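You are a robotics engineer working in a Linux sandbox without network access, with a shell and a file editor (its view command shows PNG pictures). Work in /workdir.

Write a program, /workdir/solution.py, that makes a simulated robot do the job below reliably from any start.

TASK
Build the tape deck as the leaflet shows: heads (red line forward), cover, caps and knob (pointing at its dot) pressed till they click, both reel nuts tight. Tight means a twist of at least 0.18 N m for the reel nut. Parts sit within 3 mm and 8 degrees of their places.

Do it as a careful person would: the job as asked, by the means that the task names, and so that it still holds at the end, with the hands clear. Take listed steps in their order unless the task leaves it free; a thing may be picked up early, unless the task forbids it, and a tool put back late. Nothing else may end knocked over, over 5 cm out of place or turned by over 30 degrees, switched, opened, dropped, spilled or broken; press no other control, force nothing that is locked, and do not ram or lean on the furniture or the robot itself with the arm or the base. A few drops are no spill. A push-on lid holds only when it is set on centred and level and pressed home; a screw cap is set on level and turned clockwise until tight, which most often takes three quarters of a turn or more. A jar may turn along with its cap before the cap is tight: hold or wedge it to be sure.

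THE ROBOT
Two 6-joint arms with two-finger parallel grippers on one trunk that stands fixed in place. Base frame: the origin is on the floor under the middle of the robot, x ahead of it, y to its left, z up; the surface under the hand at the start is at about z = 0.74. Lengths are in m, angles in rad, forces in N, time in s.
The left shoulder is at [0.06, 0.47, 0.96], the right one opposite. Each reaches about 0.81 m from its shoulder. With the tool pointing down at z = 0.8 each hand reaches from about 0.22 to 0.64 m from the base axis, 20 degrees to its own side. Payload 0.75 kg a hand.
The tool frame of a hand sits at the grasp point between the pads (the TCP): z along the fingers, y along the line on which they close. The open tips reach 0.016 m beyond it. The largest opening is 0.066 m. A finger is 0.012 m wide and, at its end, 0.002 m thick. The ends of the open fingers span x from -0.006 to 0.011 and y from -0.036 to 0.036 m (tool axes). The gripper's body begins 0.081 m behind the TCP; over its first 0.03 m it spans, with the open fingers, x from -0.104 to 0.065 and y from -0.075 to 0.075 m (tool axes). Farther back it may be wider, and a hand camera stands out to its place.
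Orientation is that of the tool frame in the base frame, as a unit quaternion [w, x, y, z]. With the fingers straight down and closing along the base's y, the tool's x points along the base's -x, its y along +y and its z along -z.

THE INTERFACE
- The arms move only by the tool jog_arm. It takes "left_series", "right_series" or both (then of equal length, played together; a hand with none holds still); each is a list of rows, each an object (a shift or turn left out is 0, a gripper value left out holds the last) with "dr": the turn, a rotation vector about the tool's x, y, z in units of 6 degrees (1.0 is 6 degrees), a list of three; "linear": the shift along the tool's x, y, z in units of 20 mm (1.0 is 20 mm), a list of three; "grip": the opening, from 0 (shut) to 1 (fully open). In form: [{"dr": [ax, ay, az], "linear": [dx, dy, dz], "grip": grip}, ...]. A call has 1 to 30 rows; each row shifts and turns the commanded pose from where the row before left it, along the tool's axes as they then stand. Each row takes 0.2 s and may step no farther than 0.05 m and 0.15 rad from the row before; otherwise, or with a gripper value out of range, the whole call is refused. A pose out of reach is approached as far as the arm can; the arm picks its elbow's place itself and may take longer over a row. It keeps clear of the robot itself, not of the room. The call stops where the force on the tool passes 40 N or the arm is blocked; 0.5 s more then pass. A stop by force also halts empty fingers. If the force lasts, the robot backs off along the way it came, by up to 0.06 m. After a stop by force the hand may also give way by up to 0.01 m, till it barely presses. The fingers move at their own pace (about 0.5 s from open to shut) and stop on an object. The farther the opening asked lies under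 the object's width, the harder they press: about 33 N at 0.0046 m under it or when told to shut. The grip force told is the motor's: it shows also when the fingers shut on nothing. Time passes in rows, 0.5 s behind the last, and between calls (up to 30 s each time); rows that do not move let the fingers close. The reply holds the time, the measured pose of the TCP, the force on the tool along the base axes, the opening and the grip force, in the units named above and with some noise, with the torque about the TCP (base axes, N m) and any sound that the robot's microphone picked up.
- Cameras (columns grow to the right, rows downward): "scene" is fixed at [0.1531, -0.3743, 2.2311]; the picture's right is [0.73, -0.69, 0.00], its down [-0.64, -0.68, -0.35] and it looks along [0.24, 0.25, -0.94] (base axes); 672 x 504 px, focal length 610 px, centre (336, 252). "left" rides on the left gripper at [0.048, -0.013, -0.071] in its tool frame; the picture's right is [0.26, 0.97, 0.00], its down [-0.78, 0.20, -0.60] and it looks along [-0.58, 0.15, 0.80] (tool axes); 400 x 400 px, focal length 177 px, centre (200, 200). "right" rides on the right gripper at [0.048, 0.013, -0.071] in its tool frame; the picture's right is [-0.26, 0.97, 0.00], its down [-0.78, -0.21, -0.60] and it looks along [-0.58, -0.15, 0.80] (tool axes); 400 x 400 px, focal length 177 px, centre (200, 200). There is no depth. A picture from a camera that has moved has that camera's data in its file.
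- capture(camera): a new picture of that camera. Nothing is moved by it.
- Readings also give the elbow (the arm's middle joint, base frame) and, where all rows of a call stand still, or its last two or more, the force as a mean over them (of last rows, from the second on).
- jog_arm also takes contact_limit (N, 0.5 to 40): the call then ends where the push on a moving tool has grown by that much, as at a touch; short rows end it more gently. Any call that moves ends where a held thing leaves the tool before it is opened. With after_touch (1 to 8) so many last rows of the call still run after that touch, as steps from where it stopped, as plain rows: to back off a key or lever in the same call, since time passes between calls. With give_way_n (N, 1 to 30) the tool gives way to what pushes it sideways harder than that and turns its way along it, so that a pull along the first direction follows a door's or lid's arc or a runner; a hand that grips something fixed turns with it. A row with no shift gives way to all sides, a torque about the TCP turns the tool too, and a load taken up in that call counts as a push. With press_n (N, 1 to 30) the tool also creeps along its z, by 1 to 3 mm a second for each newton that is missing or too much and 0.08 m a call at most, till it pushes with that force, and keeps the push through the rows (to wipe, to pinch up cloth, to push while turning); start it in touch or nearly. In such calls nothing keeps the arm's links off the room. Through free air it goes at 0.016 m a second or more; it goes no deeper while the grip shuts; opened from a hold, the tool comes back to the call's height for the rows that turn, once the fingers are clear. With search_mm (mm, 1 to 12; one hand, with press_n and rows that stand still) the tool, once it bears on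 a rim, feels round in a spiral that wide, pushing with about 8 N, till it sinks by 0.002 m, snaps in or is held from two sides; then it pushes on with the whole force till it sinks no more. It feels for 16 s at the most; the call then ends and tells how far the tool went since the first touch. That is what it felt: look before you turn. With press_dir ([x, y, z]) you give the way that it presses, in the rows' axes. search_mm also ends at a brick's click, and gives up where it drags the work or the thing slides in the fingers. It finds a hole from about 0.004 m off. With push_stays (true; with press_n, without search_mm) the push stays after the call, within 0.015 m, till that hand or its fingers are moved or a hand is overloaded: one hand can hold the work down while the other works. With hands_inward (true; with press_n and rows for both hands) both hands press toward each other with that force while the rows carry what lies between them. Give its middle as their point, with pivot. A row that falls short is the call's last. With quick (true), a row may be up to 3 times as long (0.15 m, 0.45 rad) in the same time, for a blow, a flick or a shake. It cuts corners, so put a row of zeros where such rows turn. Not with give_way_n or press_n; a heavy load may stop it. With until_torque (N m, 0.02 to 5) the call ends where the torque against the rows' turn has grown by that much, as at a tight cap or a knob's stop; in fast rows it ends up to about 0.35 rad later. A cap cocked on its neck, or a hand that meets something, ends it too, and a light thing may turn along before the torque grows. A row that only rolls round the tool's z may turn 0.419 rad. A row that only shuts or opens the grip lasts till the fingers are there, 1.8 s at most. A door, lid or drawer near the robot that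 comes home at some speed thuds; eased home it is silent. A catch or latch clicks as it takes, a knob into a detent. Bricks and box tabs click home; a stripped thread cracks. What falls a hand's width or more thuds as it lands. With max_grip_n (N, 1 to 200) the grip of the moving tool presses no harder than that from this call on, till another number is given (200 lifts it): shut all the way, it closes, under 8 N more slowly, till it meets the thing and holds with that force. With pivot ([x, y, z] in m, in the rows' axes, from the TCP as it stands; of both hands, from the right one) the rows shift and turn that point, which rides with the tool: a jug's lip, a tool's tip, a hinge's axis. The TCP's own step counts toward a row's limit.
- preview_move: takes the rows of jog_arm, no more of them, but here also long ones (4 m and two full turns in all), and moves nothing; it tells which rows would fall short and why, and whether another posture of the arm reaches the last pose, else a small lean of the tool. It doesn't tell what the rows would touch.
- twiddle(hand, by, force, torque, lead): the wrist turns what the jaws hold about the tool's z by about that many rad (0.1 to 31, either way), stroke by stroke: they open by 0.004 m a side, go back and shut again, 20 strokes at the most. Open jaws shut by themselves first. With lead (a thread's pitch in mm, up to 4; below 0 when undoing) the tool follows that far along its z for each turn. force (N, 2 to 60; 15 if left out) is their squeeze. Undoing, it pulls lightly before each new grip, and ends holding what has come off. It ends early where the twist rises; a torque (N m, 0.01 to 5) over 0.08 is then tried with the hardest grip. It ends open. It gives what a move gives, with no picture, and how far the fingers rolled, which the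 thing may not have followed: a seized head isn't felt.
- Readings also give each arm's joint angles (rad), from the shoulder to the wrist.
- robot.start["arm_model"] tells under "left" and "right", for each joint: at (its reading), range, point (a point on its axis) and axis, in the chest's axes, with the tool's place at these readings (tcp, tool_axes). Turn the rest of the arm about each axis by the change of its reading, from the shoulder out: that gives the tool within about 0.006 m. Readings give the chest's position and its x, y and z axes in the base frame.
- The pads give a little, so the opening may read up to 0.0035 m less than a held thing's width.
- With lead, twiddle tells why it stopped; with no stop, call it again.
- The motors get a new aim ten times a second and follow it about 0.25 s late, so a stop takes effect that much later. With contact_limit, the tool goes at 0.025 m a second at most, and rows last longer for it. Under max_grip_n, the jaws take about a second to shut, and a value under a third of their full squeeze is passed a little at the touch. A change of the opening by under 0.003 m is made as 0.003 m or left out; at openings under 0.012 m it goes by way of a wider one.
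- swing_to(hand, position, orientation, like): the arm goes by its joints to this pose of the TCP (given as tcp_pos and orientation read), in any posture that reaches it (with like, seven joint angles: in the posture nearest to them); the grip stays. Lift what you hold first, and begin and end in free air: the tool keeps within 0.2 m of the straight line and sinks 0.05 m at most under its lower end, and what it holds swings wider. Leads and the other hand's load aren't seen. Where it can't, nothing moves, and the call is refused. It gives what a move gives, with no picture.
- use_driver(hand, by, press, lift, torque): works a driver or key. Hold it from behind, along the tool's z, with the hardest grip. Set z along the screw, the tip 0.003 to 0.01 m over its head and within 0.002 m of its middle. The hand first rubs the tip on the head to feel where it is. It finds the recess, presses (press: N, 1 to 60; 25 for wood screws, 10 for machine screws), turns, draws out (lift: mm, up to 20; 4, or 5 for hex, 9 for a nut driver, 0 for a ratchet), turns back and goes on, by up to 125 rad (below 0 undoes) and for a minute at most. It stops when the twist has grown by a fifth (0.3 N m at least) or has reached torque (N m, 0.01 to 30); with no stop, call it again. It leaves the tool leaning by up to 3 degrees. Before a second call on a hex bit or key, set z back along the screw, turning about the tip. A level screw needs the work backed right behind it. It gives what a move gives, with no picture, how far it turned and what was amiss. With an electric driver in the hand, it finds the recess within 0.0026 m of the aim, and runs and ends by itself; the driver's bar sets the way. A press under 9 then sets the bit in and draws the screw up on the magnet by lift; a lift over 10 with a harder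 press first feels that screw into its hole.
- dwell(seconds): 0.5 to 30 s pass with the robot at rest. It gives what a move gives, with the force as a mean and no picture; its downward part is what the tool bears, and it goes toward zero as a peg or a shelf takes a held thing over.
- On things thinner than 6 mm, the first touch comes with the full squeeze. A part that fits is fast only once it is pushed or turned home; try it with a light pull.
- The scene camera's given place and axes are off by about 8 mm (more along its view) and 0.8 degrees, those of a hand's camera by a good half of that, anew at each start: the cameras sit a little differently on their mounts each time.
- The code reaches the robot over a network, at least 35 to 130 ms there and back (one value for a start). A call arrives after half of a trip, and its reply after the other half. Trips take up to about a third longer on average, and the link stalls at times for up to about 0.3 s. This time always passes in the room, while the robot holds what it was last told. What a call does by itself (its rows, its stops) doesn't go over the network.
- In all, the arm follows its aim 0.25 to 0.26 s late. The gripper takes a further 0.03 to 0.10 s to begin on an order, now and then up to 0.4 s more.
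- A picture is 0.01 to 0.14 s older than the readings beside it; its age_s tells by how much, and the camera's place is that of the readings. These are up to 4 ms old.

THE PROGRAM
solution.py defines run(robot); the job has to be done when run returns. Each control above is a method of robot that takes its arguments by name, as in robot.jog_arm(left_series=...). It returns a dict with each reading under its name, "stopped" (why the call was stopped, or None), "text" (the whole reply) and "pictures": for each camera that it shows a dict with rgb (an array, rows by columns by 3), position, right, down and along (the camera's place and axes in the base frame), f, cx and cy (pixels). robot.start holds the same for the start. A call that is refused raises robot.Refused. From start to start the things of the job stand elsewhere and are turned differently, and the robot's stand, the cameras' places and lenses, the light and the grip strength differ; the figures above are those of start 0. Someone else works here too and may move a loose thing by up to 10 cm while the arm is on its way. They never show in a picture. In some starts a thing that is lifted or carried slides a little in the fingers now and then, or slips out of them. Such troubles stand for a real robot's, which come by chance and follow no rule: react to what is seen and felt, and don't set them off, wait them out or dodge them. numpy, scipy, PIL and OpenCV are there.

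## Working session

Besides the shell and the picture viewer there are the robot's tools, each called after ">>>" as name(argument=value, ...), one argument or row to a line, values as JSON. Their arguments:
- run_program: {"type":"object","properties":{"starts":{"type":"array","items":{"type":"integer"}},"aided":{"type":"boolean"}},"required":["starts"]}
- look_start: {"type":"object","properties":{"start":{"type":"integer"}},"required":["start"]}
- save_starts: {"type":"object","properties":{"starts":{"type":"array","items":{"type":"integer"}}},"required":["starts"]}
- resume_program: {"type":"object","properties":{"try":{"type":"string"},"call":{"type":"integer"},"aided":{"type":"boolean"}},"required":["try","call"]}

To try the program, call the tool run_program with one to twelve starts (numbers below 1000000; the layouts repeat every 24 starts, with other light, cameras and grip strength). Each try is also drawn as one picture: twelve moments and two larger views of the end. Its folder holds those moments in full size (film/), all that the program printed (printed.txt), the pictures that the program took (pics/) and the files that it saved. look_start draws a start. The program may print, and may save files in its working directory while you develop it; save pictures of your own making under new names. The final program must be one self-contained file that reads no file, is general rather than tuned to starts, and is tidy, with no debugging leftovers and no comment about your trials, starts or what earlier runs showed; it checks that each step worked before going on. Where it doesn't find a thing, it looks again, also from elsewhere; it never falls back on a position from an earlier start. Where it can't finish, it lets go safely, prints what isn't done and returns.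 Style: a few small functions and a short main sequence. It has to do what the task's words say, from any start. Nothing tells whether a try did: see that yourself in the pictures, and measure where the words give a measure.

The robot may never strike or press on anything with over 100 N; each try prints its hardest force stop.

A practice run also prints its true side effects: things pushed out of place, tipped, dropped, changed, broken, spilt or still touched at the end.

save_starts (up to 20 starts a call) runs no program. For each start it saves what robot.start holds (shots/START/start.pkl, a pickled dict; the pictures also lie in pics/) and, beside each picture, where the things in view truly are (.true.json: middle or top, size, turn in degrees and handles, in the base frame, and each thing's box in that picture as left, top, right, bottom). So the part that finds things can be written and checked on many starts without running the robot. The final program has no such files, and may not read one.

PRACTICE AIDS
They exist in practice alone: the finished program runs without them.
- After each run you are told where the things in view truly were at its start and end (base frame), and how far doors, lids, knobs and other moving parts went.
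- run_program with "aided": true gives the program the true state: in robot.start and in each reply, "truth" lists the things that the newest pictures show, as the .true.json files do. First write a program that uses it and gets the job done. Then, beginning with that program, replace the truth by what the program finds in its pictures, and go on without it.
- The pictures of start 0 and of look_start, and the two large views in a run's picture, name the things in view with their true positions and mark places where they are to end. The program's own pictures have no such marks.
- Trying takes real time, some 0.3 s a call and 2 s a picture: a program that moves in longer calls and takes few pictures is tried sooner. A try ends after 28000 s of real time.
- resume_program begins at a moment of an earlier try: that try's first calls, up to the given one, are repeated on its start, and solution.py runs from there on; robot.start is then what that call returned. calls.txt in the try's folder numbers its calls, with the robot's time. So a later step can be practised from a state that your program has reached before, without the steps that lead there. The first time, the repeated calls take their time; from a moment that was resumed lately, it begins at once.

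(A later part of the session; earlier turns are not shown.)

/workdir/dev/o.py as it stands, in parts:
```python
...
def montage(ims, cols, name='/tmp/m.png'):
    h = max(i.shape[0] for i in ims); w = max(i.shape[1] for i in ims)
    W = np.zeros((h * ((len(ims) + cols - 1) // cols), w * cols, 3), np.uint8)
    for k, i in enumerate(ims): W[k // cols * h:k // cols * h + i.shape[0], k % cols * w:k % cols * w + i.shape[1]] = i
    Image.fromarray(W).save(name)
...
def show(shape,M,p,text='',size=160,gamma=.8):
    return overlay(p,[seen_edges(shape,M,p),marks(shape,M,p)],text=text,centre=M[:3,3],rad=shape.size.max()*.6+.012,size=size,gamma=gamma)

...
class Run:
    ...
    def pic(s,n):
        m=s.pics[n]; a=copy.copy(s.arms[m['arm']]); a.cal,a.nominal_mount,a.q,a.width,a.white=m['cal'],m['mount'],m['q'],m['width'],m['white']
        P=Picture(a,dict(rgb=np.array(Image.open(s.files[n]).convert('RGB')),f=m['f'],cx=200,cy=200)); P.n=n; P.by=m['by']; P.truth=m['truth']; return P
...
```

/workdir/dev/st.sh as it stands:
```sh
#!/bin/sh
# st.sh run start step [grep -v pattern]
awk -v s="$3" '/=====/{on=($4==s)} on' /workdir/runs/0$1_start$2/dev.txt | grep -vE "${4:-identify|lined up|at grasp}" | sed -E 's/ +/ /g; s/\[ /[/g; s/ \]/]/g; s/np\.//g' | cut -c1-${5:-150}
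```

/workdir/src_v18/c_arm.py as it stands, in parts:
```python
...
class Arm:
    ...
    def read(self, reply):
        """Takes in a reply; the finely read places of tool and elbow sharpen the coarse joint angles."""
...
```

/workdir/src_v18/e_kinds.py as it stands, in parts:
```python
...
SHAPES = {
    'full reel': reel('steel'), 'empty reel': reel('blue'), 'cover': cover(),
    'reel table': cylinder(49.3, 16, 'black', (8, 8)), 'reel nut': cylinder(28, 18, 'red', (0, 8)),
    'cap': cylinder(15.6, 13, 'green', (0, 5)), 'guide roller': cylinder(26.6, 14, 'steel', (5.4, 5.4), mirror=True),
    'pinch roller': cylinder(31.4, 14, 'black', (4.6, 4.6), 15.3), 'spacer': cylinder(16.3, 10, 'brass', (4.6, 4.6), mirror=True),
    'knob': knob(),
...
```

>>> run_program(
  starts=[168,169,170,171,172,173,174,175,176,177,178,179],
)

```text
start 168: the program ran to its end; ended at 1041 s after 527 calls; force stops 0; side effects: none; picture: runs/052_start168/film.png
truly, at the start (base frame, m): reel table middle [0.741, 0.374, 0.748], turned -113.0 degrees; full reel middle [0.616, 0.223, 0.782], turned -111.0 degrees; reel table middle [0.706, -0.46, 0.748], turned 24.0 degrees; empty reel middle [0.657, -0.338, 0.782], turned -74.0 degrees; roller spacer middle [0.42, 0.411, 0.745], turned 127.0 degrees; guide roller middle [0.515, -0.505, 0.747], turned 16.0 degrees; roller spacer middle [0.323, 0.211, 0.745], turned 29.0 degrees; guide roller middle [0.621, -0.542, 0.747], turned 34.0 degrees; roller spacer middle [0.354, -0.005, 0.745], turned -122.0 degrees; pinch roller middle [0.335, -0.172, 0.747], turned 154.0 degrees; reel nut middle [0.34, -0.444, 0.749], turned 143.0 degrees; reel nut middle [0.455, -0.489, 0.749], turned -178.0 degrees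; roller cap middle [0.362, -0.257, 0.746], turned -94.0 degrees; roller cap middle [0.431, -0.342, 0.758], turned 74.0 degrees; roller cap middle [0.336, -0.38, 0.746], turned -114.0 degrees; erase head middle [0.523, 0.152, 0.75], turned -35.0 degrees
truly, at the end (base frame, m): reel table middle [0.583, 0.03, 0.823], turned -148.0 degrees; full reel middle [0.694, 0.247, 0.746], turned 149.0 degrees; reel table middle [0.583, -0.13, 0.823], turned -11.0 degrees; empty reel middle [0.583, -0.13, 0.837], turned -89.0 degrees; roller spacer middle [0.42, 0.411, 0.745], turned 127.0 degrees; guide roller middle [0.515, -0.505, 0.747], turned 16.0 degrees; roller spacer middle [0.323, 0.211, 0.745], turned 29.0 degrees; guide roller middle [0.621, -0.542, 0.747], turned 34.0 degrees; roller spacer middle [0.354, -0.005, 0.745], turned -122.0 degrees; pinch roller middle [0.335, -0.172, 0.747], turned 154.0 degrees; reel nut middle [0.34, -0.444, 0.749], turned 143.0 degrees; reel nut middle [0.455, -0.489, 0.749], turned -178.0 degrees; roller cap middle [0.362, -0.257, 0.746], turned -94.0 degrees; roller cap middle [0.431, -0.342, 0.758], turned 74.0 degrees; roller cap middle [0.336, -0.38, 0.746], turned -114.0 degrees; erase head middle [0.523, 0.152, 0.75], turned -35.0 degrees
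FAILED 16 dev time limit

start 169: the program ran to its end; ended at 957 s after 493 calls; force stops 0; side effects: td hood on the floor; picture: runs/052_start169/film.png
truly, at the start (base frame, m): reel table middle [0.514, 0.316, 0.748], turned 149.0 degrees; full reel middle [0.651, 0.084, 0.782], turned -100.0 degrees; reel table middle [0.63, -0.673, 0.748], turned 99.0 degrees; empty reel middle [0.633, -0.529, 0.782], turned -44.0 degrees; roller spacer middle [0.548, 0.148, 0.745], turned 111.0 degrees; guide roller middle [0.322, -0.56, 0.747], turned -18.0 degrees; roller spacer middle [0.326, 0.082, 0.745], turned -132.0 degrees; guide roller middle [0.32, -0.363, 0.747], turned -38.0 degrees; roller spacer middle [0.505, -0.008, 0.745], turned -149.0 degrees; pinch roller middle [0.566, -0.414, 0.747], turned -79.0 degrees; reel nut middle [0.395, -0.633, 0.755], turned -119.0 degrees; reel nut middle [0.501, -0.657, 0.754], turned 176.0 degrees; roller cap middle [0.413, -0.432, 0.758], turned 32.0 degrees; roller cap middle [0.348, -0.43, 0.746], turned -135.0 degrees; roller cap middle [0.369, -0.511, 0.746], turned 91.0 degrees; erase head middle [0.495, 0.052, 0.758], turned -90.0 degrees
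truly, at the end (base frame, m): full reel middle [0.583, -0.12, 0.837], turned -118.0 degrees; reel table middle [0.583, -0.28, 0.823], turned 77.0 degrees; empty reel middle [0.583, -0.281, 0.837], turned -79.0 degrees; roller spacer middle [0.548, 0.148, 0.745], turned 111.0 degrees; guide roller middle [0.322, -0.56, 0.747], turned -18.0 degrees; roller spacer middle [0.326, 0.082, 0.745], turned -132.0 degrees; guide roller middle [0.32, -0.363, 0.747], turned -38.0 degrees; roller spacer middle [0.505, -0.008, 0.745], turned -149.0 degrees; pinch roller middle [0.566, -0.414, 0.747], turned -79.0 degrees; reel nut middle [0.395, -0.633, 0.755], turned -119.0 degrees; reel nut middle [0.501, -0.657, 0.754], turned 176.0 degrees; roller cap middle [0.413, -0.432, 0.758], turned 32.0 degrees; roller cap middle [0.348, -0.43, 0.746], turned -135.0 degrees; roller cap middle [0.369, -0.511, 0.746], turned 91.0 degrees; erase head middle [0.495, 0.052, 0.758], turned -90.0 degrees; record head middle [0.564, 0.186, 0.75], turned 36.0 degrees
FAILED 3 dev time limit

start 170: the program ran to its end; ended at 1408 s after 794 calls; force stops 0; side effects: none; picture: runs/052_start170/film.png
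truly, at the start (base frame, m): reel table middle [0.745, 0.431, 0.748], turned -26.0 degrees; full reel middle [0.753, 0.284, 0.782], turned -99.0 degrees; reel table middle [0.689, -0.449, 0.748], turned -106.0 degrees; empty reel middle [0.716, -0.311, 0.782], turned -60.0 degrees; roller spacer middle [0.5, 0.305, 0.757], turned 159.0 degrees; guide roller middle [0.377, -0.03, 0.747], turned 54.0 degrees; roller spacer middle [0.381, 0.196, 0.747], turned 173.0 degrees; guide roller middle [0.701, -0.208, 0.747], turned -115.0 degrees; roller spacer middle [0.601, 0.458, 0.745], turned -34.0 degrees; pinch roller middle [0.645, -0.516, 0.747], turned 138.0 degrees; reel nut middle [0.472, -0.455, 0.749], turned -113.0 degrees; reel nut middle [0.532, -0.504, 0.749], turned -162.0 degrees; roller cap middle [0.387, -0.289, 0.746], turned 178.0 degrees; roller cap middle [0.488, -0.285, 0.758], turned -171.0 degrees; roller cap middle [0.481, -0.319, 0.758], turned -165.0 degrees; erase head middle [0.465, 0.23, 0.758], turned -96.0 degrees
truly, at the end (base frame, m): reel table middle [0.633, 0.08, 0.823], turned -71.0 degrees; full reel middle [0.498, 0.068, 0.832], turned 76.0 degrees; reel table middle [0.633, -0.08, 0.823], turned -67.0 degrees; empty reel middle [0.633, -0.08, 0.837], turned 30.0 degrees; roller spacer middle [0.5, 0.305, 0.757], turned 159.0 degrees; guide roller middle [0.377, -0.03, 0.747], turned 54.0 degrees; roller spacer middle [0.381, 0.196, 0.747], turned 173.0 degrees; guide roller middle [0.701, -0.205, 0.747], turned -114.0 degrees; roller spacer middle [0.601, 0.458, 0.745], turned -34.0 degrees; pinch roller middle [0.645, -0.516, 0.747], turned 138.0 degrees; reel nut middle [0.472, -0.455, 0.749], turned -113.0 degrees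; reel nut middle [0.532, -0.504, 0.749], turned -162.0 degrees; roller cap middle [0.387, -0.289, 0.746], turned 178.0 degrees; roller cap middle [0.488, -0.285, 0.758], turned -171.0 degrees; roller cap middle [0.481, -0.319, 0.758], turned -165.0 degrees; erase head middle [0.465, 0.23, 0.758], turned -96.0 degrees
FAILED 3 dev time limit
FAILED 16 dev time limit

start 171: the program ran to its end; ended at 1161 s after 589 calls; force stops 0; side effects: none; picture: runs/052_start171/film.png
truly, at the start (base frame, m): reel table middle [0.673, 0.21, 0.748], turned 75.0 degrees; full reel middle [0.515, 0.185, 0.782], turned -115.0 degrees; reel table middle [0.617, -0.497, 0.748], turned 166.0 degrees; empty reel middle [0.501, -0.393, 0.782], turned -50.0 degrees; roller spacer middle [0.249, -0.044, 0.745], turned 59.0 degrees; guide roller middle [0.598, -0.195, 0.747], turned -178.0 degrees; roller spacer middle [0.577, 0.33, 0.745], turned 148.0 degrees; guide roller middle [0.265, -0.489, 0.747], turned -5.0 degrees; roller spacer middle [0.267, 0.21, 0.745], turned -16.0 degrees; pinch roller middle [0.411, -0.324, 0.759], turned -116.0 degrees; reel nut middle [0.233, -0.438, 0.749], turned -175.0 degrees; reel nut middle [0.345, -0.559, 0.749], turned -151.0 degrees; roller cap middle [0.246, -0.295, 0.746], turned 178.0 degrees; roller cap middle [0.306, -0.368, 0.758], turned -115.0 degrees; roller cap middle [0.234, -0.373, 0.746], turned 1.0 degrees; erase head middle [0.439, 0.191, 0.75], turned 33.0 degrees
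truly, at the end (base frame, m): full reel middle [0.483, -0.02, 0.837], turned -40.0 degrees; reel table middle [0.483, -0.18, 0.823], turned 158.0 degrees; empty reel middle [0.483, -0.18, 0.837], turned -103.0 degrees; guide roller middle [0.598, -0.195, 0.747], turned -178.0 degrees; roller spacer middle [0.577, 0.33, 0.745], turned 148.0 degrees; guide roller middle [0.265, -0.489, 0.747], turned -5.0 degrees; roller spacer middle [0.267, 0.21, 0.745], turned -16.0 degrees; pinch roller middle [0.411, -0.324, 0.759], turned -116.0 degrees; reel nut middle [0.233, -0.438, 0.749], turned -175.0 degrees; reel nut middle [0.345, -0.559, 0.749], turned -151.0 degrees; roller cap middle [0.246, -0.295, 0.746], turned 178.0 degrees; roller cap middle [0.306, -0.368, 0.758], turned -115.0 degrees; roller cap middle [0.234, -0.373, 0.746], turned 1.0 degrees; erase head middle [0.42, 0.162, 0.75], turned 69.0 degrees; record head middle [0.373, 0.264, 0.758], turned -88.0 degrees; play head middle [0.517, 0.27, 0.75], turned -89.0 degrees
FAILED 3 dev time limit

start 172: the program ran to its end; ended at 1511 s after 823 calls; force stops 0; side effects: none; picture: runs/052_start172/film.png
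truly, at the start (base frame, m): reel table middle [0.622, 0.184, 0.748], turned -143.0 degrees; full reel middle [0.53, 0.129, 0.782], turned -113.0 degrees; reel table middle [0.615, -0.349, 0.748], turned 82.0 degrees; empty reel middle [0.476, -0.465, 0.782], turned -97.0 degrees; roller spacer middle [0.539, 0.284, 0.745], turned -37.0 degrees; guide roller middle [0.224, -0.55, 0.747], turned 122.0 degrees; roller spacer middle [0.248, -0.138, 0.745], turned 33.0 degrees; guide roller middle [0.598, -0.205, 0.747], turned 92.0 degrees; roller spacer middle [0.26, 0.049, 0.745], turned -66.0 degrees; pinch roller middle [0.611, -0.426, 0.747], turned -22.0 degrees; reel nut middle [0.303, -0.616, 0.749], turned 105.0 degrees; reel nut middle [0.476, -0.607, 0.749], turned -31.0 degrees; roller cap middle [0.276, -0.389, 0.758], turned -42.0 degrees; roller cap middle [0.282, -0.438, 0.758], turned -134.0 degrees; roller cap middle [0.319, -0.477, 0.758], turned -14.0 degrees; erase head middle [0.419, 0.045, 0.75], turned -98.0 degrees
truly, at the end (base frame, m): reel table middle [0.483, -0.07, 0.823], turned 133.0 degrees; full reel middle [0.489, 0.363, 0.746], turned 137.0 degrees; reel table middle [0.483, -0.23, 0.823], turned -53.0 degrees; empty reel middle [0.483, -0.23, 0.837], turned 127.0 degrees; roller spacer middle [0.539, 0.284, 0.745], turned -37.0 degrees; guide roller middle [0.224, -0.55, 0.747], turned 122.0 degrees; roller spacer middle [0.248, -0.138, 0.745], turned 33.0 degrees; guide roller middle [0.598, -0.205, 0.747], turned 92.0 degrees; roller spacer middle [0.26, 0.049, 0.745], turned -66.0 degrees; pinch roller middle [0.621, -0.43, 0.747], turned -21.0 degrees; reel nut middle [0.303, -0.616, 0.749], turned 105.0 degrees;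 reel nut middle [0.476, -0.607, 0.749], turned -31.0 degrees; roller cap middle [0.276, -0.389, 0.758], turned -42.0 degrees; roller cap middle [0.282, -0.438, 0.758], turned -134.0 degrees; roller cap middle [0.319, -0.477, 0.758], turned -14.0 degrees; erase head middle [0.419, 0.045, 0.75], turned -122.0 degrees
FAILED 3 dev time limit
FAILED 16 dev time limit

start 173: the program ran to its end; ended at 772 s after 425 calls; force stops 0; side effects: none; picture: runs/052_start173/film.png
truly, at the start (base frame, m): reel table middle [0.638, 0.33, 0.748], turned -172.0 degrees; full reel middle [0.554, 0.141, 0.782], turned -95.0 degrees; reel table middle [0.252, -0.605, 0.748], turned -113.0 degrees; empty reel middle [0.521, -0.441, 0.782], turned -83.0 degrees; roller spacer middle [0.512, 0.317, 0.745], turned 93.0 degrees; guide roller middle [0.446, -0.449, 0.753], turned 98.0 degrees; roller spacer middle [0.237, -0.171, 0.745], turned -53.0 degrees; guide roller middle [0.237, -0.42, 0.747], turned 5.0 degrees; roller spacer middle [0.502, 0.246, 0.745], turned -72.0 degrees; pinch roller middle [0.346, -0.408, 0.759], turned 82.0 degrees; reel nut middle [0.395, -0.53, 0.761], turned 81.0 degrees; reel nut middle [0.471, -0.545, 0.749], turned -60.0 degrees; roller cap middle [0.272, -0.355, 0.746], turned 50.0 degrees; roller cap middle [0.344, -0.455, 0.758], turned -83.0 degrees; roller cap middle [0.24, -0.524, 0.746], turned -177.0 degrees; erase head middle [0.441, 0.073, 0.75], turned 171.0 degrees
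truly, at the end (base frame, m): reel table middle [0.483, -0.071, 0.823], turned -174.0 degrees; full reel middle [0.483, -0.07, 0.837], turned -95.0 degrees; reel table middle [0.483, -0.23, 0.823], turned -47.0 degrees; empty reel middle [0.482, -0.23, 0.837], turned -51.0 degrees; roller spacer middle [0.512, 0.317, 0.745], turned 93.0 degrees; guide roller middle [0.446, -0.449, 0.753], turned 98.0 degrees; roller spacer middle [0.237, -0.171, 0.745], turned -53.0 degrees; guide roller middle [0.237, -0.42, 0.747], turned 5.0 degrees; roller spacer middle [0.502, 0.246, 0.745], turned -72.0 degrees; pinch roller middle [0.346, -0.408, 0.759], turned 82.0 degrees; reel nut middle [0.395, -0.53, 0.761], turned 81.0 degrees; reel nut middle [0.471, -0.545, 0.749], turned -60.0 degrees; roller cap middle [0.272, -0.355, 0.746], turned 50.0 degrees; roller cap middle [0.344, -0.455, 0.758], turned -83.0 degrees; roller cap middle [0.24, -0.524, 0.746], turned -177.0 degrees; erase head middle [0.441, 0.073, 0.75], turned 171.0 degrees

start 174: the program ran to its end; ended at 1492 s after 814 calls; force stops 0; side effects: none; picture: runs/052_start174/film.png
truly, at the start (base frame, m): reel table middle [0.586, 0.264, 0.748], turned -108.0 degrees; full reel middle [0.525, 0.122, 0.782], turned -98.0 degrees; reel table middle [0.61, -0.538, 0.748], turned 72.0 degrees; empty reel middle [0.601, -0.42, 0.782], turned -91.0 degrees; roller spacer middle [0.612, 0.155, 0.745], turned -79.0 degrees; guide roller middle [0.291, -0.633, 0.747], turned -21.0 degrees; roller spacer middle [0.239, -0.011, 0.745], turned -28.0 degrees; guide roller middle [0.436, -0.648, 0.747], turned 40.0 degrees; roller spacer middle [0.251, 0.128, 0.745], turned 159.0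 degrees; pinch roller middle [0.493, -0.521, 0.747], turned -166.0 degrees; reel nut middle [0.366, -0.527, 0.761], turned -9.0 degrees; reel nut middle [0.432, -0.569, 0.749], turned 49.0 degrees; roller cap middle [0.349, -0.372, 0.758], turned 173.0 degrees; roller cap middle [0.257, -0.43, 0.746], turned -161.0 degrees; roller cap middle [0.253, -0.37, 0.746], turned -6.0 degrees; erase head middle [0.446, 0.075, 0.75], turned 180.0 degrees
truly, at the end (base frame, m): reel table middle [0.59, 0.26, 0.748], turned -108.0 degrees; full reel middle [0.483, -0.07, 0.837], turned -110.0 degrees; reel table middle [0.483, -0.07, 0.823], turned -19.0 degrees; empty reel middle [0.483, -0.23, 0.821], turned 150.0 degrees; roller spacer middle [0.612, 0.155, 0.745], turned -79.0 degrees; guide roller middle [0.291, -0.633, 0.747], turned -21.0 degrees; roller spacer middle [0.239, -0.011, 0.745], turned -28.0 degrees; guide roller middle [0.436, -0.648, 0.747], turned 40.0 degrees; roller spacer middle [0.251, 0.128, 0.745], turned 159.0 degrees; pinch roller middle [0.493, -0.521, 0.747], turned -166.0 degrees; reel nut middle [0.366, -0.527, 0.761], turned -9.0 degrees; reel nut middle [0.432, -0.569, 0.749], turned 49.0 degrees; roller cap middle [0.349, -0.372, 0.758], turned 173.0 degrees; roller cap middle [0.257, -0.43, 0.746], turned -161.0 degrees; roller cap middle [0.253, -0.37, 0.746], turned -6.0 degrees; erase head middle [0.446, 0.075, 0.75], turned 180.0 degrees
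FAILED 3 dev time limit
FAILED 15 dev time limit

start 175: the program ran to its end; ended at 853 s after 455 calls; force stops 0; side effects: none; picture: runs/052_start175/film.png
truly, at the start (base frame, m): reel table middle [0.521, 0.375, 0.748], turned 163.0 degrees; full reel middle [0.551, 0.236, 0.782], turned -112.0 degrees; reel table middle [0.657, -0.482, 0.748], turned -163.0 degrees; empty reel middle [0.559, -0.35, 0.782], turned -92.0 degrees; roller spacer middle [0.278, -0.028, 0.745], turned 59.0 degrees; guide roller middle [0.311, -0.407, 0.747], turned -58.0 degrees; roller spacer middle [0.304, 0.313, 0.745], turned 141.0 degrees; guide roller middle [0.306, -0.24, 0.747], turned 63.0 degrees; roller spacer middle [0.643, 0.186, 0.745], turned -86.0 degrees; pinch roller middle [0.507, -0.46, 0.747], turned -141.0 degrees; reel nut middle [0.386, -0.497, 0.749], turned -55.0 degrees; reel nut middle [0.428, -0.442, 0.761], turned -93.0 degrees; roller cap middle [0.35, -0.265, 0.758], turned 168.0 degrees; roller cap middle [0.265, -0.301, 0.746], turned -1.0 degrees; roller cap middle [0.401, -0.381, 0.758], turned 149.0 degrees; erase head middle [0.483, 0.236, 0.75], turned -99.0 degrees
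truly, at the end (base frame, m): full reel middle [0.533, 0.03, 0.837], turned -119.0 degrees; reel table middle [0.533, -0.13, 0.823], turned -168.0 degrees; empty reel middle [0.533, -0.13, 0.837], turned -56.0 degrees; roller spacer middle [0.278, -0.028, 0.745], turned 59.0 degrees; guide roller middle [0.311, -0.407, 0.747], turned -58.0 degrees; roller spacer middle [0.304, 0.313, 0.745], turned 141.0 degrees; guide roller middle [0.306, -0.24, 0.747], turned 63.0 degrees; roller spacer middle [0.643, 0.186, 0.745], turned -86.0 degrees; pinch roller middle [0.507, -0.46, 0.747], turned -141.0 degrees; reel nut middle [0.386, -0.497, 0.749], turned -55.0 degrees; reel nut middle [0.428, -0.442, 0.761], turned -93.0 degrees; roller cap middle [0.35, -0.265, 0.758], turned 168.0 degrees; roller cap middle [0.265, -0.301, 0.746], turned -1.0 degrees; roller cap middle [0.401, -0.381, 0.758], turned 149.0 degrees; erase head middle [0.483, 0.236, 0.75], turned -45.0 degrees; record head middle [0.477, 0.293, 0.75], turned 156.0 degrees

start 176: the program ran to its end; ended at 1148 s after 597 calls; force stops 1, the hardest at 44 N; side effects: none; picture: runs/052_start176/film.png
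truly, at the start (base frame, m): reel table middle [0.488, 0.407, 0.748], turned -163.0 degrees; full reel middle [0.525, 0.158, 0.782], turned -146.0 degrees; reel table middle [0.531, -0.592, 0.748], turned -121.0 degrees; empty reel middle [0.565, -0.421, 0.782], turned -64.0 degrees; roller spacer middle [0.3, -0.007, 0.745], turned -30.0 degrees; guide roller middle [0.301, -0.18, 0.747], turned -79.0 degrees; roller spacer middle [0.516, 0.321, 0.745], turned -78.0 degrees; guide roller middle [0.662, -0.245, 0.747], turned -173.0 degrees; roller spacer middle [0.321, 0.407, 0.745], turned 2.0 degrees; pinch roller middle [0.42, -0.62, 0.747], turned 132.0 degrees; reel nut middle [0.295, -0.537, 0.749], turned 108.0 degrees; reel nut middle [0.421, -0.552, 0.761], turned -65.0 degrees; roller cap middle [0.291, -0.346, 0.746], turned 150.0 degrees; roller cap middle [0.293, -0.447, 0.746], turned -23.0 degrees; roller cap middle [0.386, -0.498, 0.758], turned -81.0 degrees; erase head middle [0.378, 0.085, 0.758], turned -94.0 degrees
truly, at the end (base frame, m): reel table middle [0.533, -0.07, 0.823], turned 95.0 degrees; full reel middle [0.471, -0.011, 0.84], turned 119.0 degrees; reel table middle [0.533, -0.23, 0.823], turned 107.0 degrees; empty reel middle [0.533, -0.23, 0.837], turned 30.0 degrees; roller spacer middle [0.3, -0.007, 0.745], turned -30.0 degrees; guide roller middle [0.301, -0.18, 0.747], turned -79.0 degrees; roller spacer middle [0.516, 0.321, 0.745], turned -78.0 degrees; guide roller middle [0.662, -0.245, 0.747], turned -173.0 degrees; roller spacer middle [0.321, 0.407, 0.745], turned 2.0 degrees; pinch roller middle [0.42, -0.62, 0.747], turned 132.0 degrees; reel nut middle [0.295, -0.537, 0.749], turned 108.0 degrees; reel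 nut middle [0.421, -0.552, 0.761], turned -65.0 degrees; roller cap middle [0.291, -0.346, 0.746], turned 150.0 degrees; roller cap middle [0.293, -0.447, 0.746], turned -23.0 degrees; roller cap middle [0.386, -0.498, 0.758], turned -81.0 degrees; erase head middle [0.378, 0.085, 0.758], turned -94.0 degrees
FAILED 16 dev time limit

start 177: the program ran to its end; ended at 1178 s after 588 calls; force stops 7, the hardest at 47 N; side effects: none; picture: runs/052_start177/film.png
truly, at the start (base frame, m): reel table middle [0.573, 0.247, 0.748], turned -98.0 degrees; full reel middle [0.655, 0.125, 0.782], turned -108.0 degrees; reel table middle [0.627, -0.592, 0.748], turned 5.0 degrees; empty reel middle [0.594, -0.435, 0.782], turned -99.0 degrees; roller spacer middle [0.447, 0.217, 0.745], turned -102.0 degrees; guide roller middle [0.454, -0.4, 0.759], turned 46.0 degrees; roller spacer middle [0.297, 0.287, 0.745], turned 177.0 degrees; guide roller middle [0.391, -0.634, 0.747], turned 172.0 degrees; roller spacer middle [0.475, 0.071, 0.745], turned 140.0 degrees; pinch roller middle [0.538, -0.537, 0.747], turned -171.0 degrees; reel nut middle [0.368, -0.584, 0.749], turned -120.0 degrees; reel nut middle [0.473, -0.534, 0.749], turned 141.0 degrees; roller cap middle [0.301, -0.363, 0.746], turned -101.0 degrees; roller cap middle [0.371, -0.434, 0.758], turned -92.0 degrees; roller cap middle [0.302, -0.41, 0.746], turned 31.0 degrees; erase head middle [0.528, 0.108, 0.75], turned -179.0 degrees
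truly, at the end (base frame, m): full reel middle [0.522, -0.058, 0.837], turned -86.0 degrees; reel table middle [0.53, -0.218, 0.823], turned 2.0 degrees; empty reel middle [0.531, -0.218, 0.837], turned 30.0 degrees; roller spacer middle [0.447, 0.217, 0.745], turned -102.0 degrees; guide roller middle [0.454, -0.4, 0.759], turned 46.0 degrees; roller spacer middle [0.297, 0.287, 0.745], turned 177.0 degrees; guide roller middle [0.391, -0.634, 0.747], turned 172.0 degrees; roller spacer middle [0.475, 0.071, 0.745], turned 140.0 degrees; pinch roller middle [0.538, -0.537, 0.747], turned -171.0 degrees; reel nut middle [0.368, -0.584, 0.749], turned -120.0 degrees; reel nut middle [0.473, -0.534, 0.749], turned 141.0 degrees; roller cap middle [0.301, -0.363, 0.746], turned -101.0 degrees; roller cap middle [0.371, -0.434, 0.758], turned -92.0 degrees; roller cap middle [0.302, -0.41, 0.746], turned 31.0 degrees; erase head middle [0.528, 0.108, 0.75], turned -179.0 degrees; record head middle [0.475, 0.251, 0.75], turned -42.0 degrees
FAILED 3 dev time limit

start 178: the program ran to its end; ended at 1019 s after 522 calls; force stops 0; side effects: none; picture: runs/052_start178/film.png
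truly, at the start (base frame, m): reel table middle [0.666, 0.228, 0.748], turned 34.0 degrees; full reel middle [0.632, 0.11, 0.782], turned -93.0 degrees; reel table middle [0.645, -0.528, 0.748], turned 108.0 degrees; empty reel middle [0.547, -0.434, 0.782], turned -74.0 degrees; roller spacer middle [0.587, 0.257, 0.745], turned -104.0 degrees; guide roller middle [0.48, -0.567, 0.747], turned 128.0 degrees; roller spacer middle [0.296, 0.138, 0.745], turned 76.0 degrees; guide roller middle [0.623, -0.364, 0.747], turned 122.0 degrees; roller spacer middle [0.296, 0.015, 0.745], turned 84.0 degrees; pinch roller middle [0.352, -0.59, 0.747], turned -78.0 degrees; reel nut middle [0.285, -0.567, 0.749], turned 178.0 degrees; reel nut middle [0.425, -0.628, 0.749], turned -168.0 degrees; roller cap middle [0.282, -0.227, 0.746], turned -13.0 degrees; roller cap middle [0.345, -0.422, 0.758], turned -112.0 degrees; roller cap middle [0.304, -0.407, 0.746], turned 25.0 degrees; erase head middle [0.505, 0.068, 0.75], turned 108.0 degrees
truly, at the end (base frame, m): reel table middle [0.533, -0.07, 0.823], turned 19.0 degrees; full reel middle [0.688, 0.019, 0.746], turned -46.0 degrees; reel table middle [0.533, -0.23, 0.823], turned 88.0 degrees; empty reel middle [0.533, -0.23, 0.837], turned 31.0 degrees; roller spacer middle [0.587, 0.257, 0.745], turned -104.0 degrees; guide roller middle [0.48, -0.567, 0.747], turned 128.0 degrees; roller spacer middle [0.296, 0.138, 0.745], turned 76.0 degrees; guide roller middle [0.623, -0.364, 0.747], turned 122.0 degrees; roller spacer middle [0.296, 0.015, 0.745], turned 84.0 degrees; pinch roller middle [0.352, -0.59, 0.747], turned -78.0 degrees; reel nut middle [0.285, -0.567, 0.749], turned 178.0 degrees; reel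 nut middle [0.425, -0.628, 0.749], turned -168.0 degrees; roller cap middle [0.282, -0.227, 0.746], turned -13.0 degrees; roller cap middle [0.345, -0.422, 0.758], turned -112.0 degrees; roller cap middle [0.304, -0.407, 0.746], turned 25.0 degrees; erase head middle [0.505, 0.068, 0.75], turned 108.0 degrees
FAILED 16 dev time limit

start 179: the program ran to its end; ended at 967 s after 505 calls; force stops 0; side effects: none; picture: runs/052_start179/film.png
truly, at the start (base frame, m): reel table middle [0.628, 0.336, 0.748], turned 29.0 degrees; full reel middle [0.626, 0.08, 0.782], turned -111.0 degrees; reel table middle [0.659, -0.709, 0.748], turned 23.0 degrees; empty reel middle [0.619, -0.486, 0.782], turned -64.0 degrees; roller spacer middle [0.569, 0.188, 0.745], turned 166.0 degrees; guide roller middle [0.694, -0.564, 0.747], turned 33.0 degrees; roller spacer middle [0.47, 0.273, 0.745], turned 152.0 degrees; guide roller middle [0.686, -0.439, 0.747], turned 101.0 degrees; roller spacer middle [0.327, -0.021, 0.745], turned 153.0 degrees; pinch roller middle [0.539, -0.607, 0.755], turned 29.0 degrees; reel nut middle [0.363, -0.619, 0.749], turned -152.0 degrees; reel nut middle [0.441, -0.684, 0.749], turned -81.0 degrees; roller cap middle [0.339, -0.349, 0.746], turned 44.0 degrees; roller cap middle [0.427, -0.487, 0.758], turned 71.0 degrees; roller cap middle [0.363, -0.493, 0.746], turned 20.0 degrees; erase head middle [0.549, 0.006, 0.75], turned -134.0 degrees
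truly, at the end (base frame, m): reel table middle [0.583, -0.12, 0.823], turned -44.0 degrees; full reel middle [0.761, 0.026, 0.746], turned 26.0 degrees; reel table middle [0.583, -0.28, 0.823], turned -36.0 degrees; empty reel middle [0.583, -0.28, 0.837], turned 31.0 degrees; roller spacer middle [0.569, 0.188, 0.745], turned 166.0 degrees; guide roller middle [0.694, -0.564, 0.747], turned 33.0 degrees; roller spacer middle [0.47, 0.273, 0.745], turned 152.0 degrees; guide roller middle [0.686, -0.439, 0.747], turned 101.0 degrees; roller spacer middle [0.327, -0.021, 0.745], turned 153.0 degrees; pinch roller middle [0.539, -0.607, 0.755], turned 29.0 degrees; reel nut middle [0.441, -0.684, 0.749], turned -81.0 degrees; roller cap middle [0.339, -0.349, 0.746], turned 44.0 degrees; roller cap middle [0.427, -0.487, 0.758], turned 71.0 degrees; roller cap middle [0.363, -0.493, 0.746], turned 20.0 degrees; erase head middle [0.549, 0.006, 0.75], turned -134.0 degrees; record head middle [0.547, 0.086, 0.75], turned -21.0 degrees
FAILED 16 dev time limit
```

```bash
cd /workdir; python3 dev/sum.py 52; for s in 168 169 170 171 172 173 174 175 176 177 178 179; do echo "== $s"; awk '/DROPPED/{print; n=0; on=1; next} on&&/inspected/{ if ($NF>0.45 && n<2) {print; n++} } /=====/{on=0}' runs/052_start$s/dev.txt | sed -E 's/ +/ /g; s/inspected .* -> //' | cut -c1-130; done
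```

```text
168  S:0s  | 3:184s m !it has slipped out of the fing m m | 16:521s m !it has slipped out of the fing !it is hemmed in !it is hemmed in !it is hemmed in seek seek seek seek seek seek FAILED | 17:179s m !it has slipped out of the fing seek m !it has slipped out of the fing 
169  S:0s  | 3:521s m !it has slipped out of the fing seek seek seek seek seek seek seek FAILED | 16:139s m !it has slipped out of the fing m | 17:105s m !it has slipped out of the fing m 
170  S:0s  | 3:522s seek m !it has slipped out of the fing seek m !the fingers did not close on i !it is hemmed in !it is hemmed in seek !it is hemmed in seek seek seek seek seek FAILED | 16:522s m !it has slipped out of the fing seek seek seek seek seek seek seek FAILED | 17:176s m !it has slipped out of the fing seek m 
171  S:0s  | 3:521s m !it has slipped out of the fing seek seek seek seek seek seek m FAILED | 16:380s seek m !it has slipped out of the fing seek seek seek m !the fingers did not close on i m | 17:122s m !it has slipped out of the fing m slid 
172  S:0s  | 3:520s m !it has slipped out of the fing seek drag m !the fingers did not close on i !it is hemmed in drag drag drag m m !the fingers did not close on i !it is hemmed in FAILED | 16:520s m !the fingers did not close on i m !the fingers did not close on i m !the fingers did not close on i m !the fingers did not close on i m !the fingers did not close on i m !the fingers did not close on i m !it has slipped out of the fing m !the fingers did not close on i m !the fingers did not close on i m !it has slipped out of the fing seek m !the fingers did not close on i m FAILED | 17:328s m !it has slipped out of the fing seek seek m !the fingers did not close on i drag drag drag m slid 
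173  S:0s  | 3:170s m !it has slipped out of the fing seek m slid | 16:148s m !it has slipped out of the fing seek m | 17:322s m !the fingers did not close on i m !it has slipped out of the fing seek drag drag drag m 
174  S:0s  | 3:522s m !it has slipped out of the fing seek seek seek seek seek seek seek m !the fingers did not close on i FAILED | 14:143s !there is no way to get at it !there is no way to get at it !there is no way to get at it m | 15:523s seek seek seek seek seek seek FAILED | 16:177s m !it has slipped out of the fing seek m | 17:119s m !it has slipped out of the fing m 
175  S:0s  | 3:320s seek m !it has slipped out of the fing m slid push m slid m slid | 16:151s m !it has slipped out of the fing seek m | 17:234s m !it has slipped out of the fing seek seek seek m 
176  S:0s  | 3:251s seek m !it has slipped out of the fing seek m push | 16:522s m !it has slipped out of the fing seek seek seek seek seek seek FAILED | 17:209s m !it has slipped out of the fing m !the fingers did not close on i m !it has slipped out of the fing seek m 
177  S:0s  | 3:521s m !it has slipped out of the fing seek m !the fingers did not close on i drag m !the fingers did not close on i m !the fingers did not close on i m !the fingers did not close on i m !the fingers did not close on i m !the fingers did not close on i m !the fingers did not close on i FAILED | 16:437s m !it has slipped out of the fing seek seek seek m !it is no longer where it was m !it is no longer where it was m !the left hand has met somethin !the left hand has met somethin !the left hand has met somethin | 17:97s m !it has slipped out of the fing m 
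178  S:0s  | 3:185s m !it has slipped out of the fing push m slid | 16:523s m !it has slipped out of the fing seek !there is no way to get at it !there is no way to get at it !there is no way to get at it seek seek seek seek seek FAILED | 17:146s m !it has slipped out of the fing seek m 
179  S:0s  | 3:121s m !it has slipped out of the fing m | 16:520s m !it has slipped out of the fing seek !there is no way to get at it !there is no way to get at it !there is no way to get at it seek seek seek seek seek FAILED | 17:127s m !it has slipped out of the fing seek m 
== 168
 24 44 DROPPED at 0.36 [ 68.55 529.35 5.06]
 36 71 cover [ 65.57 526.56 -57. ] up [0. 0. 1.] score 1.34
 65 120 cover [ 65.66 530.7 -57. ] up [0. 0. 1.] score 1.25
 190 389 DROPPED at 0.57 [144.72 308.88 246.59]
 203 417 full reel [167.76 297.4 -68.5 ] up [0. 0. 1.] score 1.18
 213 449 full reel [168. 297.2 -68.5] up [0. 0. 1.] score 1.24
 453 906 DROPPED at 0.13 [ 111.23 -203.15 74.56]
 484 950 empty reel [ 160.29 -226.86 -50.42] up [-0.06 0.3 0.95] score 1.38
 493 962 empty reel [ 160.5 -227.05 -49.92] up [-0.04 0.3 0.95] score 1.39
== 169
 25 47 DROPPED at 0.17 [-130.12 409.22 4.84]
 375 745 DROPPED at 0.23 [ 89.98 240.08 91.54]
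 387 770 full reel [117.26 230.45 -47.07] up [-0.11 0.36 0.93] score 0.99
 441 876 DROPPED at 0.96 [ 64.12 -73.62 78.04]
 464 911 empty reel [ 73.98 -106.89 20.5 ] up [0.05 0.24 0.97] score 1.34
== 170
 44 80 DROPPED at 0.80 [-66.28 10.94 73.05]
 75 140 cover [13.59 83.64 15.03] up [-0.71 0.21 0.67] score 0.68
 83 150 cover [ 5.7 85.88 19.6 ] up [-0.49 0. 0.87] score 0.99
 423 755 DROPPED at 0.83 [ -6.35 97.4 193.96]
 712 1257 DROPPED at 0.54 [ 70.88 -110.16 103.2 ]
 745 1307 empty reel [ 115.89 -211.02 -29.14] up [0.57 0.35 0.74] score 1.20
 756 1332 empty reel [ 116.43 -211.08 -29.69] up [ 0.02 -0.67 0.75] score 1.32
== 171
 23 42 DROPPED at 0.46 [ 18.01 175.71 101.19]
 254 503 cover [ -7.74 263.03 -43.85] up [-0.21 -0.09 0.97] score 0.88
 262 515 cover [ -8.51 263.65 -43.43] up [-0.17 -0.1 0.98] score 1.02
 379 733 DROPPED at 0.19 [ 88.67 306.52 71.47]
 456 900 full reel [ 50.49 315.61 -42.83] up [ 0.22 -0.21 0.95] score 1.04
 462 910 full reel [ 50.4 315.22 -42.79] up [0.06 0.29 0.95] score 1.10
 549 1079 DROPPED at 0.97 [ 54.34 -74.1 76.67]
 565 1110 empty reel [ 73.46 -112.03 25.58] up [-0.18 -0.26 0.95] score 0.88
== 172
 21 40 DROPPED at 0.54 [ 53.88 159.99 69.73]
 47 91 cover [ 18.99 254.2 -48.93] up [ 0.15 -0.06 0.99] score 1.06
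 55 105 cover [ 19.13 253.53 -48.55] up [ 0.16 -0.07 0.98] score 0.93
 591 1072 DROPPED at 0.19 [ 86.17 436.44 38.32]
 614 1115 full reel [ 49.74 501.12 -68.5 ] up [0. 0. 1.] score 1.30
 620 1127 full reel [ 49.7 501.28 -68.5 ] up [0. 0. 1.] score 1.27
 667 1221 DROPPED at 0.65 [ 78.97 -138.64 62.19]
 689 1255 empty reel [ 69.36 -182.89 -17.62] up [0.88 0.27 0.4 ] score 0.81
 707 1287 empty reel [ 72.24 -222.82 -35.28] up [0.54 0.17 0.83] score 1.21
== 173
 26 48 DROPPED at 0.99 [-71.11 13.83 68.77]
 43 87 cover [-57.76 16.17 17.5 ] up [0. 0. 1.] score 0.46
 57 113 cover [-57.46 30.82 17.5 ] up [0. 0. 1.] score 0.79
 181 335 DROPPED at 0.54 [ 66.53 153.18 106.5 ]
 206 382 full reel [109.95 154.16 6. ] up [0. 0. 1.] score 1.06
 213 400 full reel [110.71 153.22 6. ] up [0. 0. 1.] score 1.17
 285 524 DROPPED at 0.57 [ 244.57 -107.82 271.11]
 317 572 empty reel [198.83 -65.4 -68.5 ] up [0. 0. 1.] score 0.87
 326 585 empty reel [198.52 -65.57 -68.5 ] up [0. 0. 1.] score 0.88
== 174
 20 36 DROPPED at 0.13 [ 69.49 382.24 60.11]
 258 491 cover [119.85 420.87 -48.68] up [-0.14 0.2 0.97] score 0.86
 266 502 cover [122.99 424.98 -52.2 ] up [-0.31 0.16 0.94] score 1.34
 679 1226 DROPPED at 0.91 [ 58.49 124.5 93.18]
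 707 1286 full reel [84.21 59.26 27.78] up [ 0.11 -0.35 0.93] score 0.88
 713 1293 full reel [84.08 58.6 27.5 ] up [0.28 0.25 0.93] score 1.00
 774 1407 DROPPED at 0.19 [ 152.98 -198.54 68.63]
 784 1424 empty reel [ 173.69 -228.55 -50.16] up [0.2 0.22 0.95] score 1.34
== 175
 45 90 DROPPED at 0.44 [ 52.44 271.48 97.4 ]
 57 112 cover [ 61.85 281.76 -9. ] up [0. 0. 1.] score 0.58
 142 278 cover [-65.88 27.16 17.5 ] up [0. 0. 1.] score 0.65
 256 499 DROPPED at 0.28 [ 70.21 217.15 89.93]
 280 544 full reel [ 43.52 247.66 -45.02] up [-0.11 0.39 0.92] score 1.00
 286 554 full reel [ 43.52 247.44 -45.14] up [-0.1 0.38 0.92] score 1.21
 343 654 DROPPED at 0.76 [ 50.21 -77.41 81.28]
 417 788 empty reel [ 75.57 -126.15 16.11] up [-0.04 0.15 0.99] score 1.32
 423 798 empty reel [ 75.67 -125.86 16.74] up [-0.05 0.18 0.98] score 1.32
== 176
 44 91 DROPPED at 0.29 [-48.01 478.22 42.01]
 72 149 cover [-79.07 427.68 -57. ] up [0. 0. 1.] score 1.45
 80 167 cover [-79.52 427.78 -57. ] up [0. 0. 1.] score 1.40
 225 463 DROPPED at 0.79 [-52.1 107.45 220.59]
 531 1045 DROPPED at 0.42 [ 76.94 -185.34 42.97]
 562 1088 empty reel [ 63.53 -223.98 -13.33] up [0.12 0.3 0.94] score 1.35
 571 1101 empty reel [ 63.64 -224.19 -12.95] up [0.12 0.3 0.95] score 1.36
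== 177
 21 43 DROPPED at 0.68 [-30. 114.8 143.05]
 47 93 cover [-87.87 221.52 -46.03] up [-0.21 -0. 0.98] score 0.96
 55 108 cover [-86.95 217.99 -45. ] up [0. 0. 1.] score 0.91
 346 680 DROPPED at 0.74 [ 42.03 117.18 102.69]
 429 845 full reel [185.85 125.55 -30.85] up [0.56 0.25 0.79] score 0.72
 437 872 full reel [185.9 125.12 -30.75] up [0.56 0.26 0.79] score 0.71
 548 1113 DROPPED at 0.40 [ 97.59 -197.05 73.69]
 558 1129 empty reel [ 92.53 -221.54 -26.26] up [0.55 0.02 0.84] score 0.97
== 178
 24 61 DROPPED at 0.99 [-69.63 16.43 69.34]
 59 132 cover [-61.88 26.25 17.5 ] up [0. 0. 1.] score 0.79
 188 388 DROPPED at 0.49 [ 61.63 146.3 116.79]
 212 435 full reel [213.26 168.15 -68.5 ] up [0. 0. 1.] score 1.11
 218 443 full reel [213.2 168.16 -68.5 ] up [0. 0. 1.] score 1.10
 452 905 DROPPED at 0.38 [ 78.58 -132.23 93.67]
 483 946 empty reel [ 89.79 -202.28 -25.97] up [0.11 0.72 0.68] score 1.13
 492 960 empty reel [ 89.61 -202.36 -25.89] up [0.1 0.72 0.68] score 1.04
== 179
 21 39 DROPPED at 1.03 [-177.54 264.22 7.42]
 33 64 cover [-164.45 256.95 -57. ] up [0. 0. 1.] score 1.29
 182 368 DROPPED at 0.89 [ 44.99 126.68 137.16]
 212 425 full reel [235.59 225.88 -68.5 ] up [0. 0. 1.] score 1.12
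 218 436 full reel [235.69 225.84 -68.5 ] up [0. 0. 1.] score 1.16
 450 882 DROPPED at 0.39 [ 83.95 -136.63 92.48]
 471 915 empty reel [ 91.49 -223.59 -13.51] up [0.17 0.28 0.94] score 1.30
 477 924 empty reel [ 91.73 -223.66 -12.86] up [0.15 0.28 0.95] score 1.36
```

```bash
cd /workdir; cat > dev/t_c.py <<'E'
exec(open('/workdir/dev/o.py').read())
ims=[]
for s in (170,171,172,174,177,175):
    R=Run(52,s); ms=[m for m in R.meta if m.get('inspected')=='cover' and m['score']>.55][1:]
    m=ms[1] if len(ms)>1 and s!=175 else ms[0]
    for n in m['views'][:4]: ims.append(show(SHAPES['cover'],m['pose'],R.pic(n),'%d %d %.2f'%(s,n,m['score']),size=240,gamma=.7))
montage(ims,4)
E
python3 dev/t_c.py; dev/st.sh 52 172 16 'identify|lined up' 170 | head -50
```

```text
 340 661 ===== 16 full reel
 348 679 inspected full reel [-125. 500. -68.5] -> full reel [-124.17 501.58 -68.5] up [0. 0. 1.] score 1.18
 348 679 move left tool z [0.24 0.52 -0.82] x [0.35 0.74 0.57] way [0. 0. 1.] cost 0.9
 350 683 hover full reel score 1.20 moved [0.18 0.07 0.]
 354 688 at grasp, miss in tool [0.85 0.55 -0.36 1.1 4.35 -0.4]
 357 691 gripped 20.0 of 42.0 miss in tool [-0.26 0.93 -1.7 -1.35 5.54 -0.69]
 359 693 PRINT Trouble with the full reel: the fingers did not close on it properly.
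 359 693 TROUBLE the fingers did not close on it properly
 363 702 deck 1.00 [0.3 0.25 0. 0. -0. 1.65]
 371 717 inspected full reel [-123.99 501.65 -68.5] -> full reel [-114.21 519.07 -68.5] up [0. 0. 1.] score 1.00
 371 717 move left tool z [0.12 -0.56 -0.82] x [0.18 -0.8 0.57] way [0. 0. 1.] cost 1.7
 374 726 hover full reel score 1.00 moved [-1.2 -1.35 0.]
 382 737 at grasp, miss in tool [0.33 -0.39 -1.12 2.41 1.7 -1.82]
 385 740 gripped 18.7 of 42.0 miss in tool [0.52 -0.86 -1.39 1.37 -0.22 -6.87]
 387 744 PRINT Trouble with the full reel: the fingers did not close on it properly.
 387 744 TROUBLE the fingers did not close on it properly
 391 751 deck 1.00 [0.06 0.57 0. 0. -0. 0.46]
 399 766 inspected full reel [-115.41 517.73 -68.5] -> full reel [-106.13 502.81 -68.5] up [0. 0. 1.] score 1.09
 399 766 move left tool z [0.3 0.49 -0.82] x [0.43 0.7 0.57] way [0. 0. 1.] cost 2.3
 401 770 hover full reel score 1.22 moved [-0.47 0.42 0.]
 407 778 at grasp, miss in tool [0.75 0.15 -0.23 -2.95 -2.8 1.52]
 410 781 gripped 19.0 of 42.0 miss in tool [0.47 0.78 -1.06 0.64 0.67 -0.52]
 412 783 PRINT Trouble with the full reel: the fingers did not close on it properly.
 412 783 TROUBLE the fingers did not close on it properly
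 416 791 deck 1.00 [0.61 0.21 0. 0. -0. 0.56]
 424 806 inspected full reel [-106.59 503.23 -68.5] -> full reel [-94.93 517.94 -68.5] up [0. 0. 1.] score 1.25
 424 806 move left tool z [0.3 0.4 -0.87] x [0.52 0.69 0.5] way [0. 0. 1.] cost 3.6
 426 809 hover full reel score 1.26 moved [-0.28 -0.28 0.]
 432 817 at grasp, miss in tool [0.56 0.33 0.02 2.76 4.37 -6.7]
 435 820 gripped 0.0 of 42.0 miss in tool [1.68 1.96 -2.54 1.63 0.51 -9.98]
 437 824 PRINT Trouble with the full reel: the fingers did not close on it properly.
 437 824 TROUBLE the fingers did not close on it properly
 441 832 deck 1.00 [0.2 0.39 0. 0. -0. 1.72]
 449 846 inspected full reel [-95.21 517.66 -68.5] -> full reel [-82.53 528.46 -68.5] up [0. 0. 1.] score 1.26
 449 846 move left tool z [0.33 0.47 -0.82] x [0.48 0.67 0.57] way [0. 0. 1.] cost 4.6
 451 850 hover full reel score 1.21 moved [-0.44 0.16 0.]
 458 859 at grasp, miss in tool [0.33 0.88 -0.33 -0.34 0.47 -1.2]
 461 862 gripped 20.3 of 42.0 miss in tool [1.34 0.86 -0.21 4.42 4.69 -6.15]
 463 865 PRINT Trouble with the full reel: the fingers did not close on it properly.
 463 865 TROUBLE the fingers did not close on it properly
 467 873 deck 1.00 [0.06 0.19 0. 0. -0. 1.89]
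 475 887 inspected full reel [-82.97 528.62 -68.5] -> full reel [-65.92 543.45 -68.5] up [0. 0. 1.] score 1.24
 475 887 move left tool z [0.49 0.51 -0.71] x [0.49 0.51 0.71] way [0. 0. 1.] cost 4.7
 477 891 hover full reel score 1.16 moved [-0.36 0.38 0.]
 481 897 at grasp, miss in tool [1.17 0.15 -0.5 1.91 -4.18 -4.43]
 484 900 gripped 18.5 of 42.0 miss in tool [1.01 1.63 -0.33 -0.22 -0.69 -3.83]
 486 903 PRINT Trouble with the full reel: the fingers did not close on it properly.
 486 903 TROUBLE the fingers did not close on it properly
 490 911 deck 1.00 [0.02 0.76 0. 0. -0. 1.39]
 498 926 inspected full reel [-66.28 543.83 -68.5] -> full reel [-52.41 554.7 -68.5] up [0. 0. 1.] score 1.25
```

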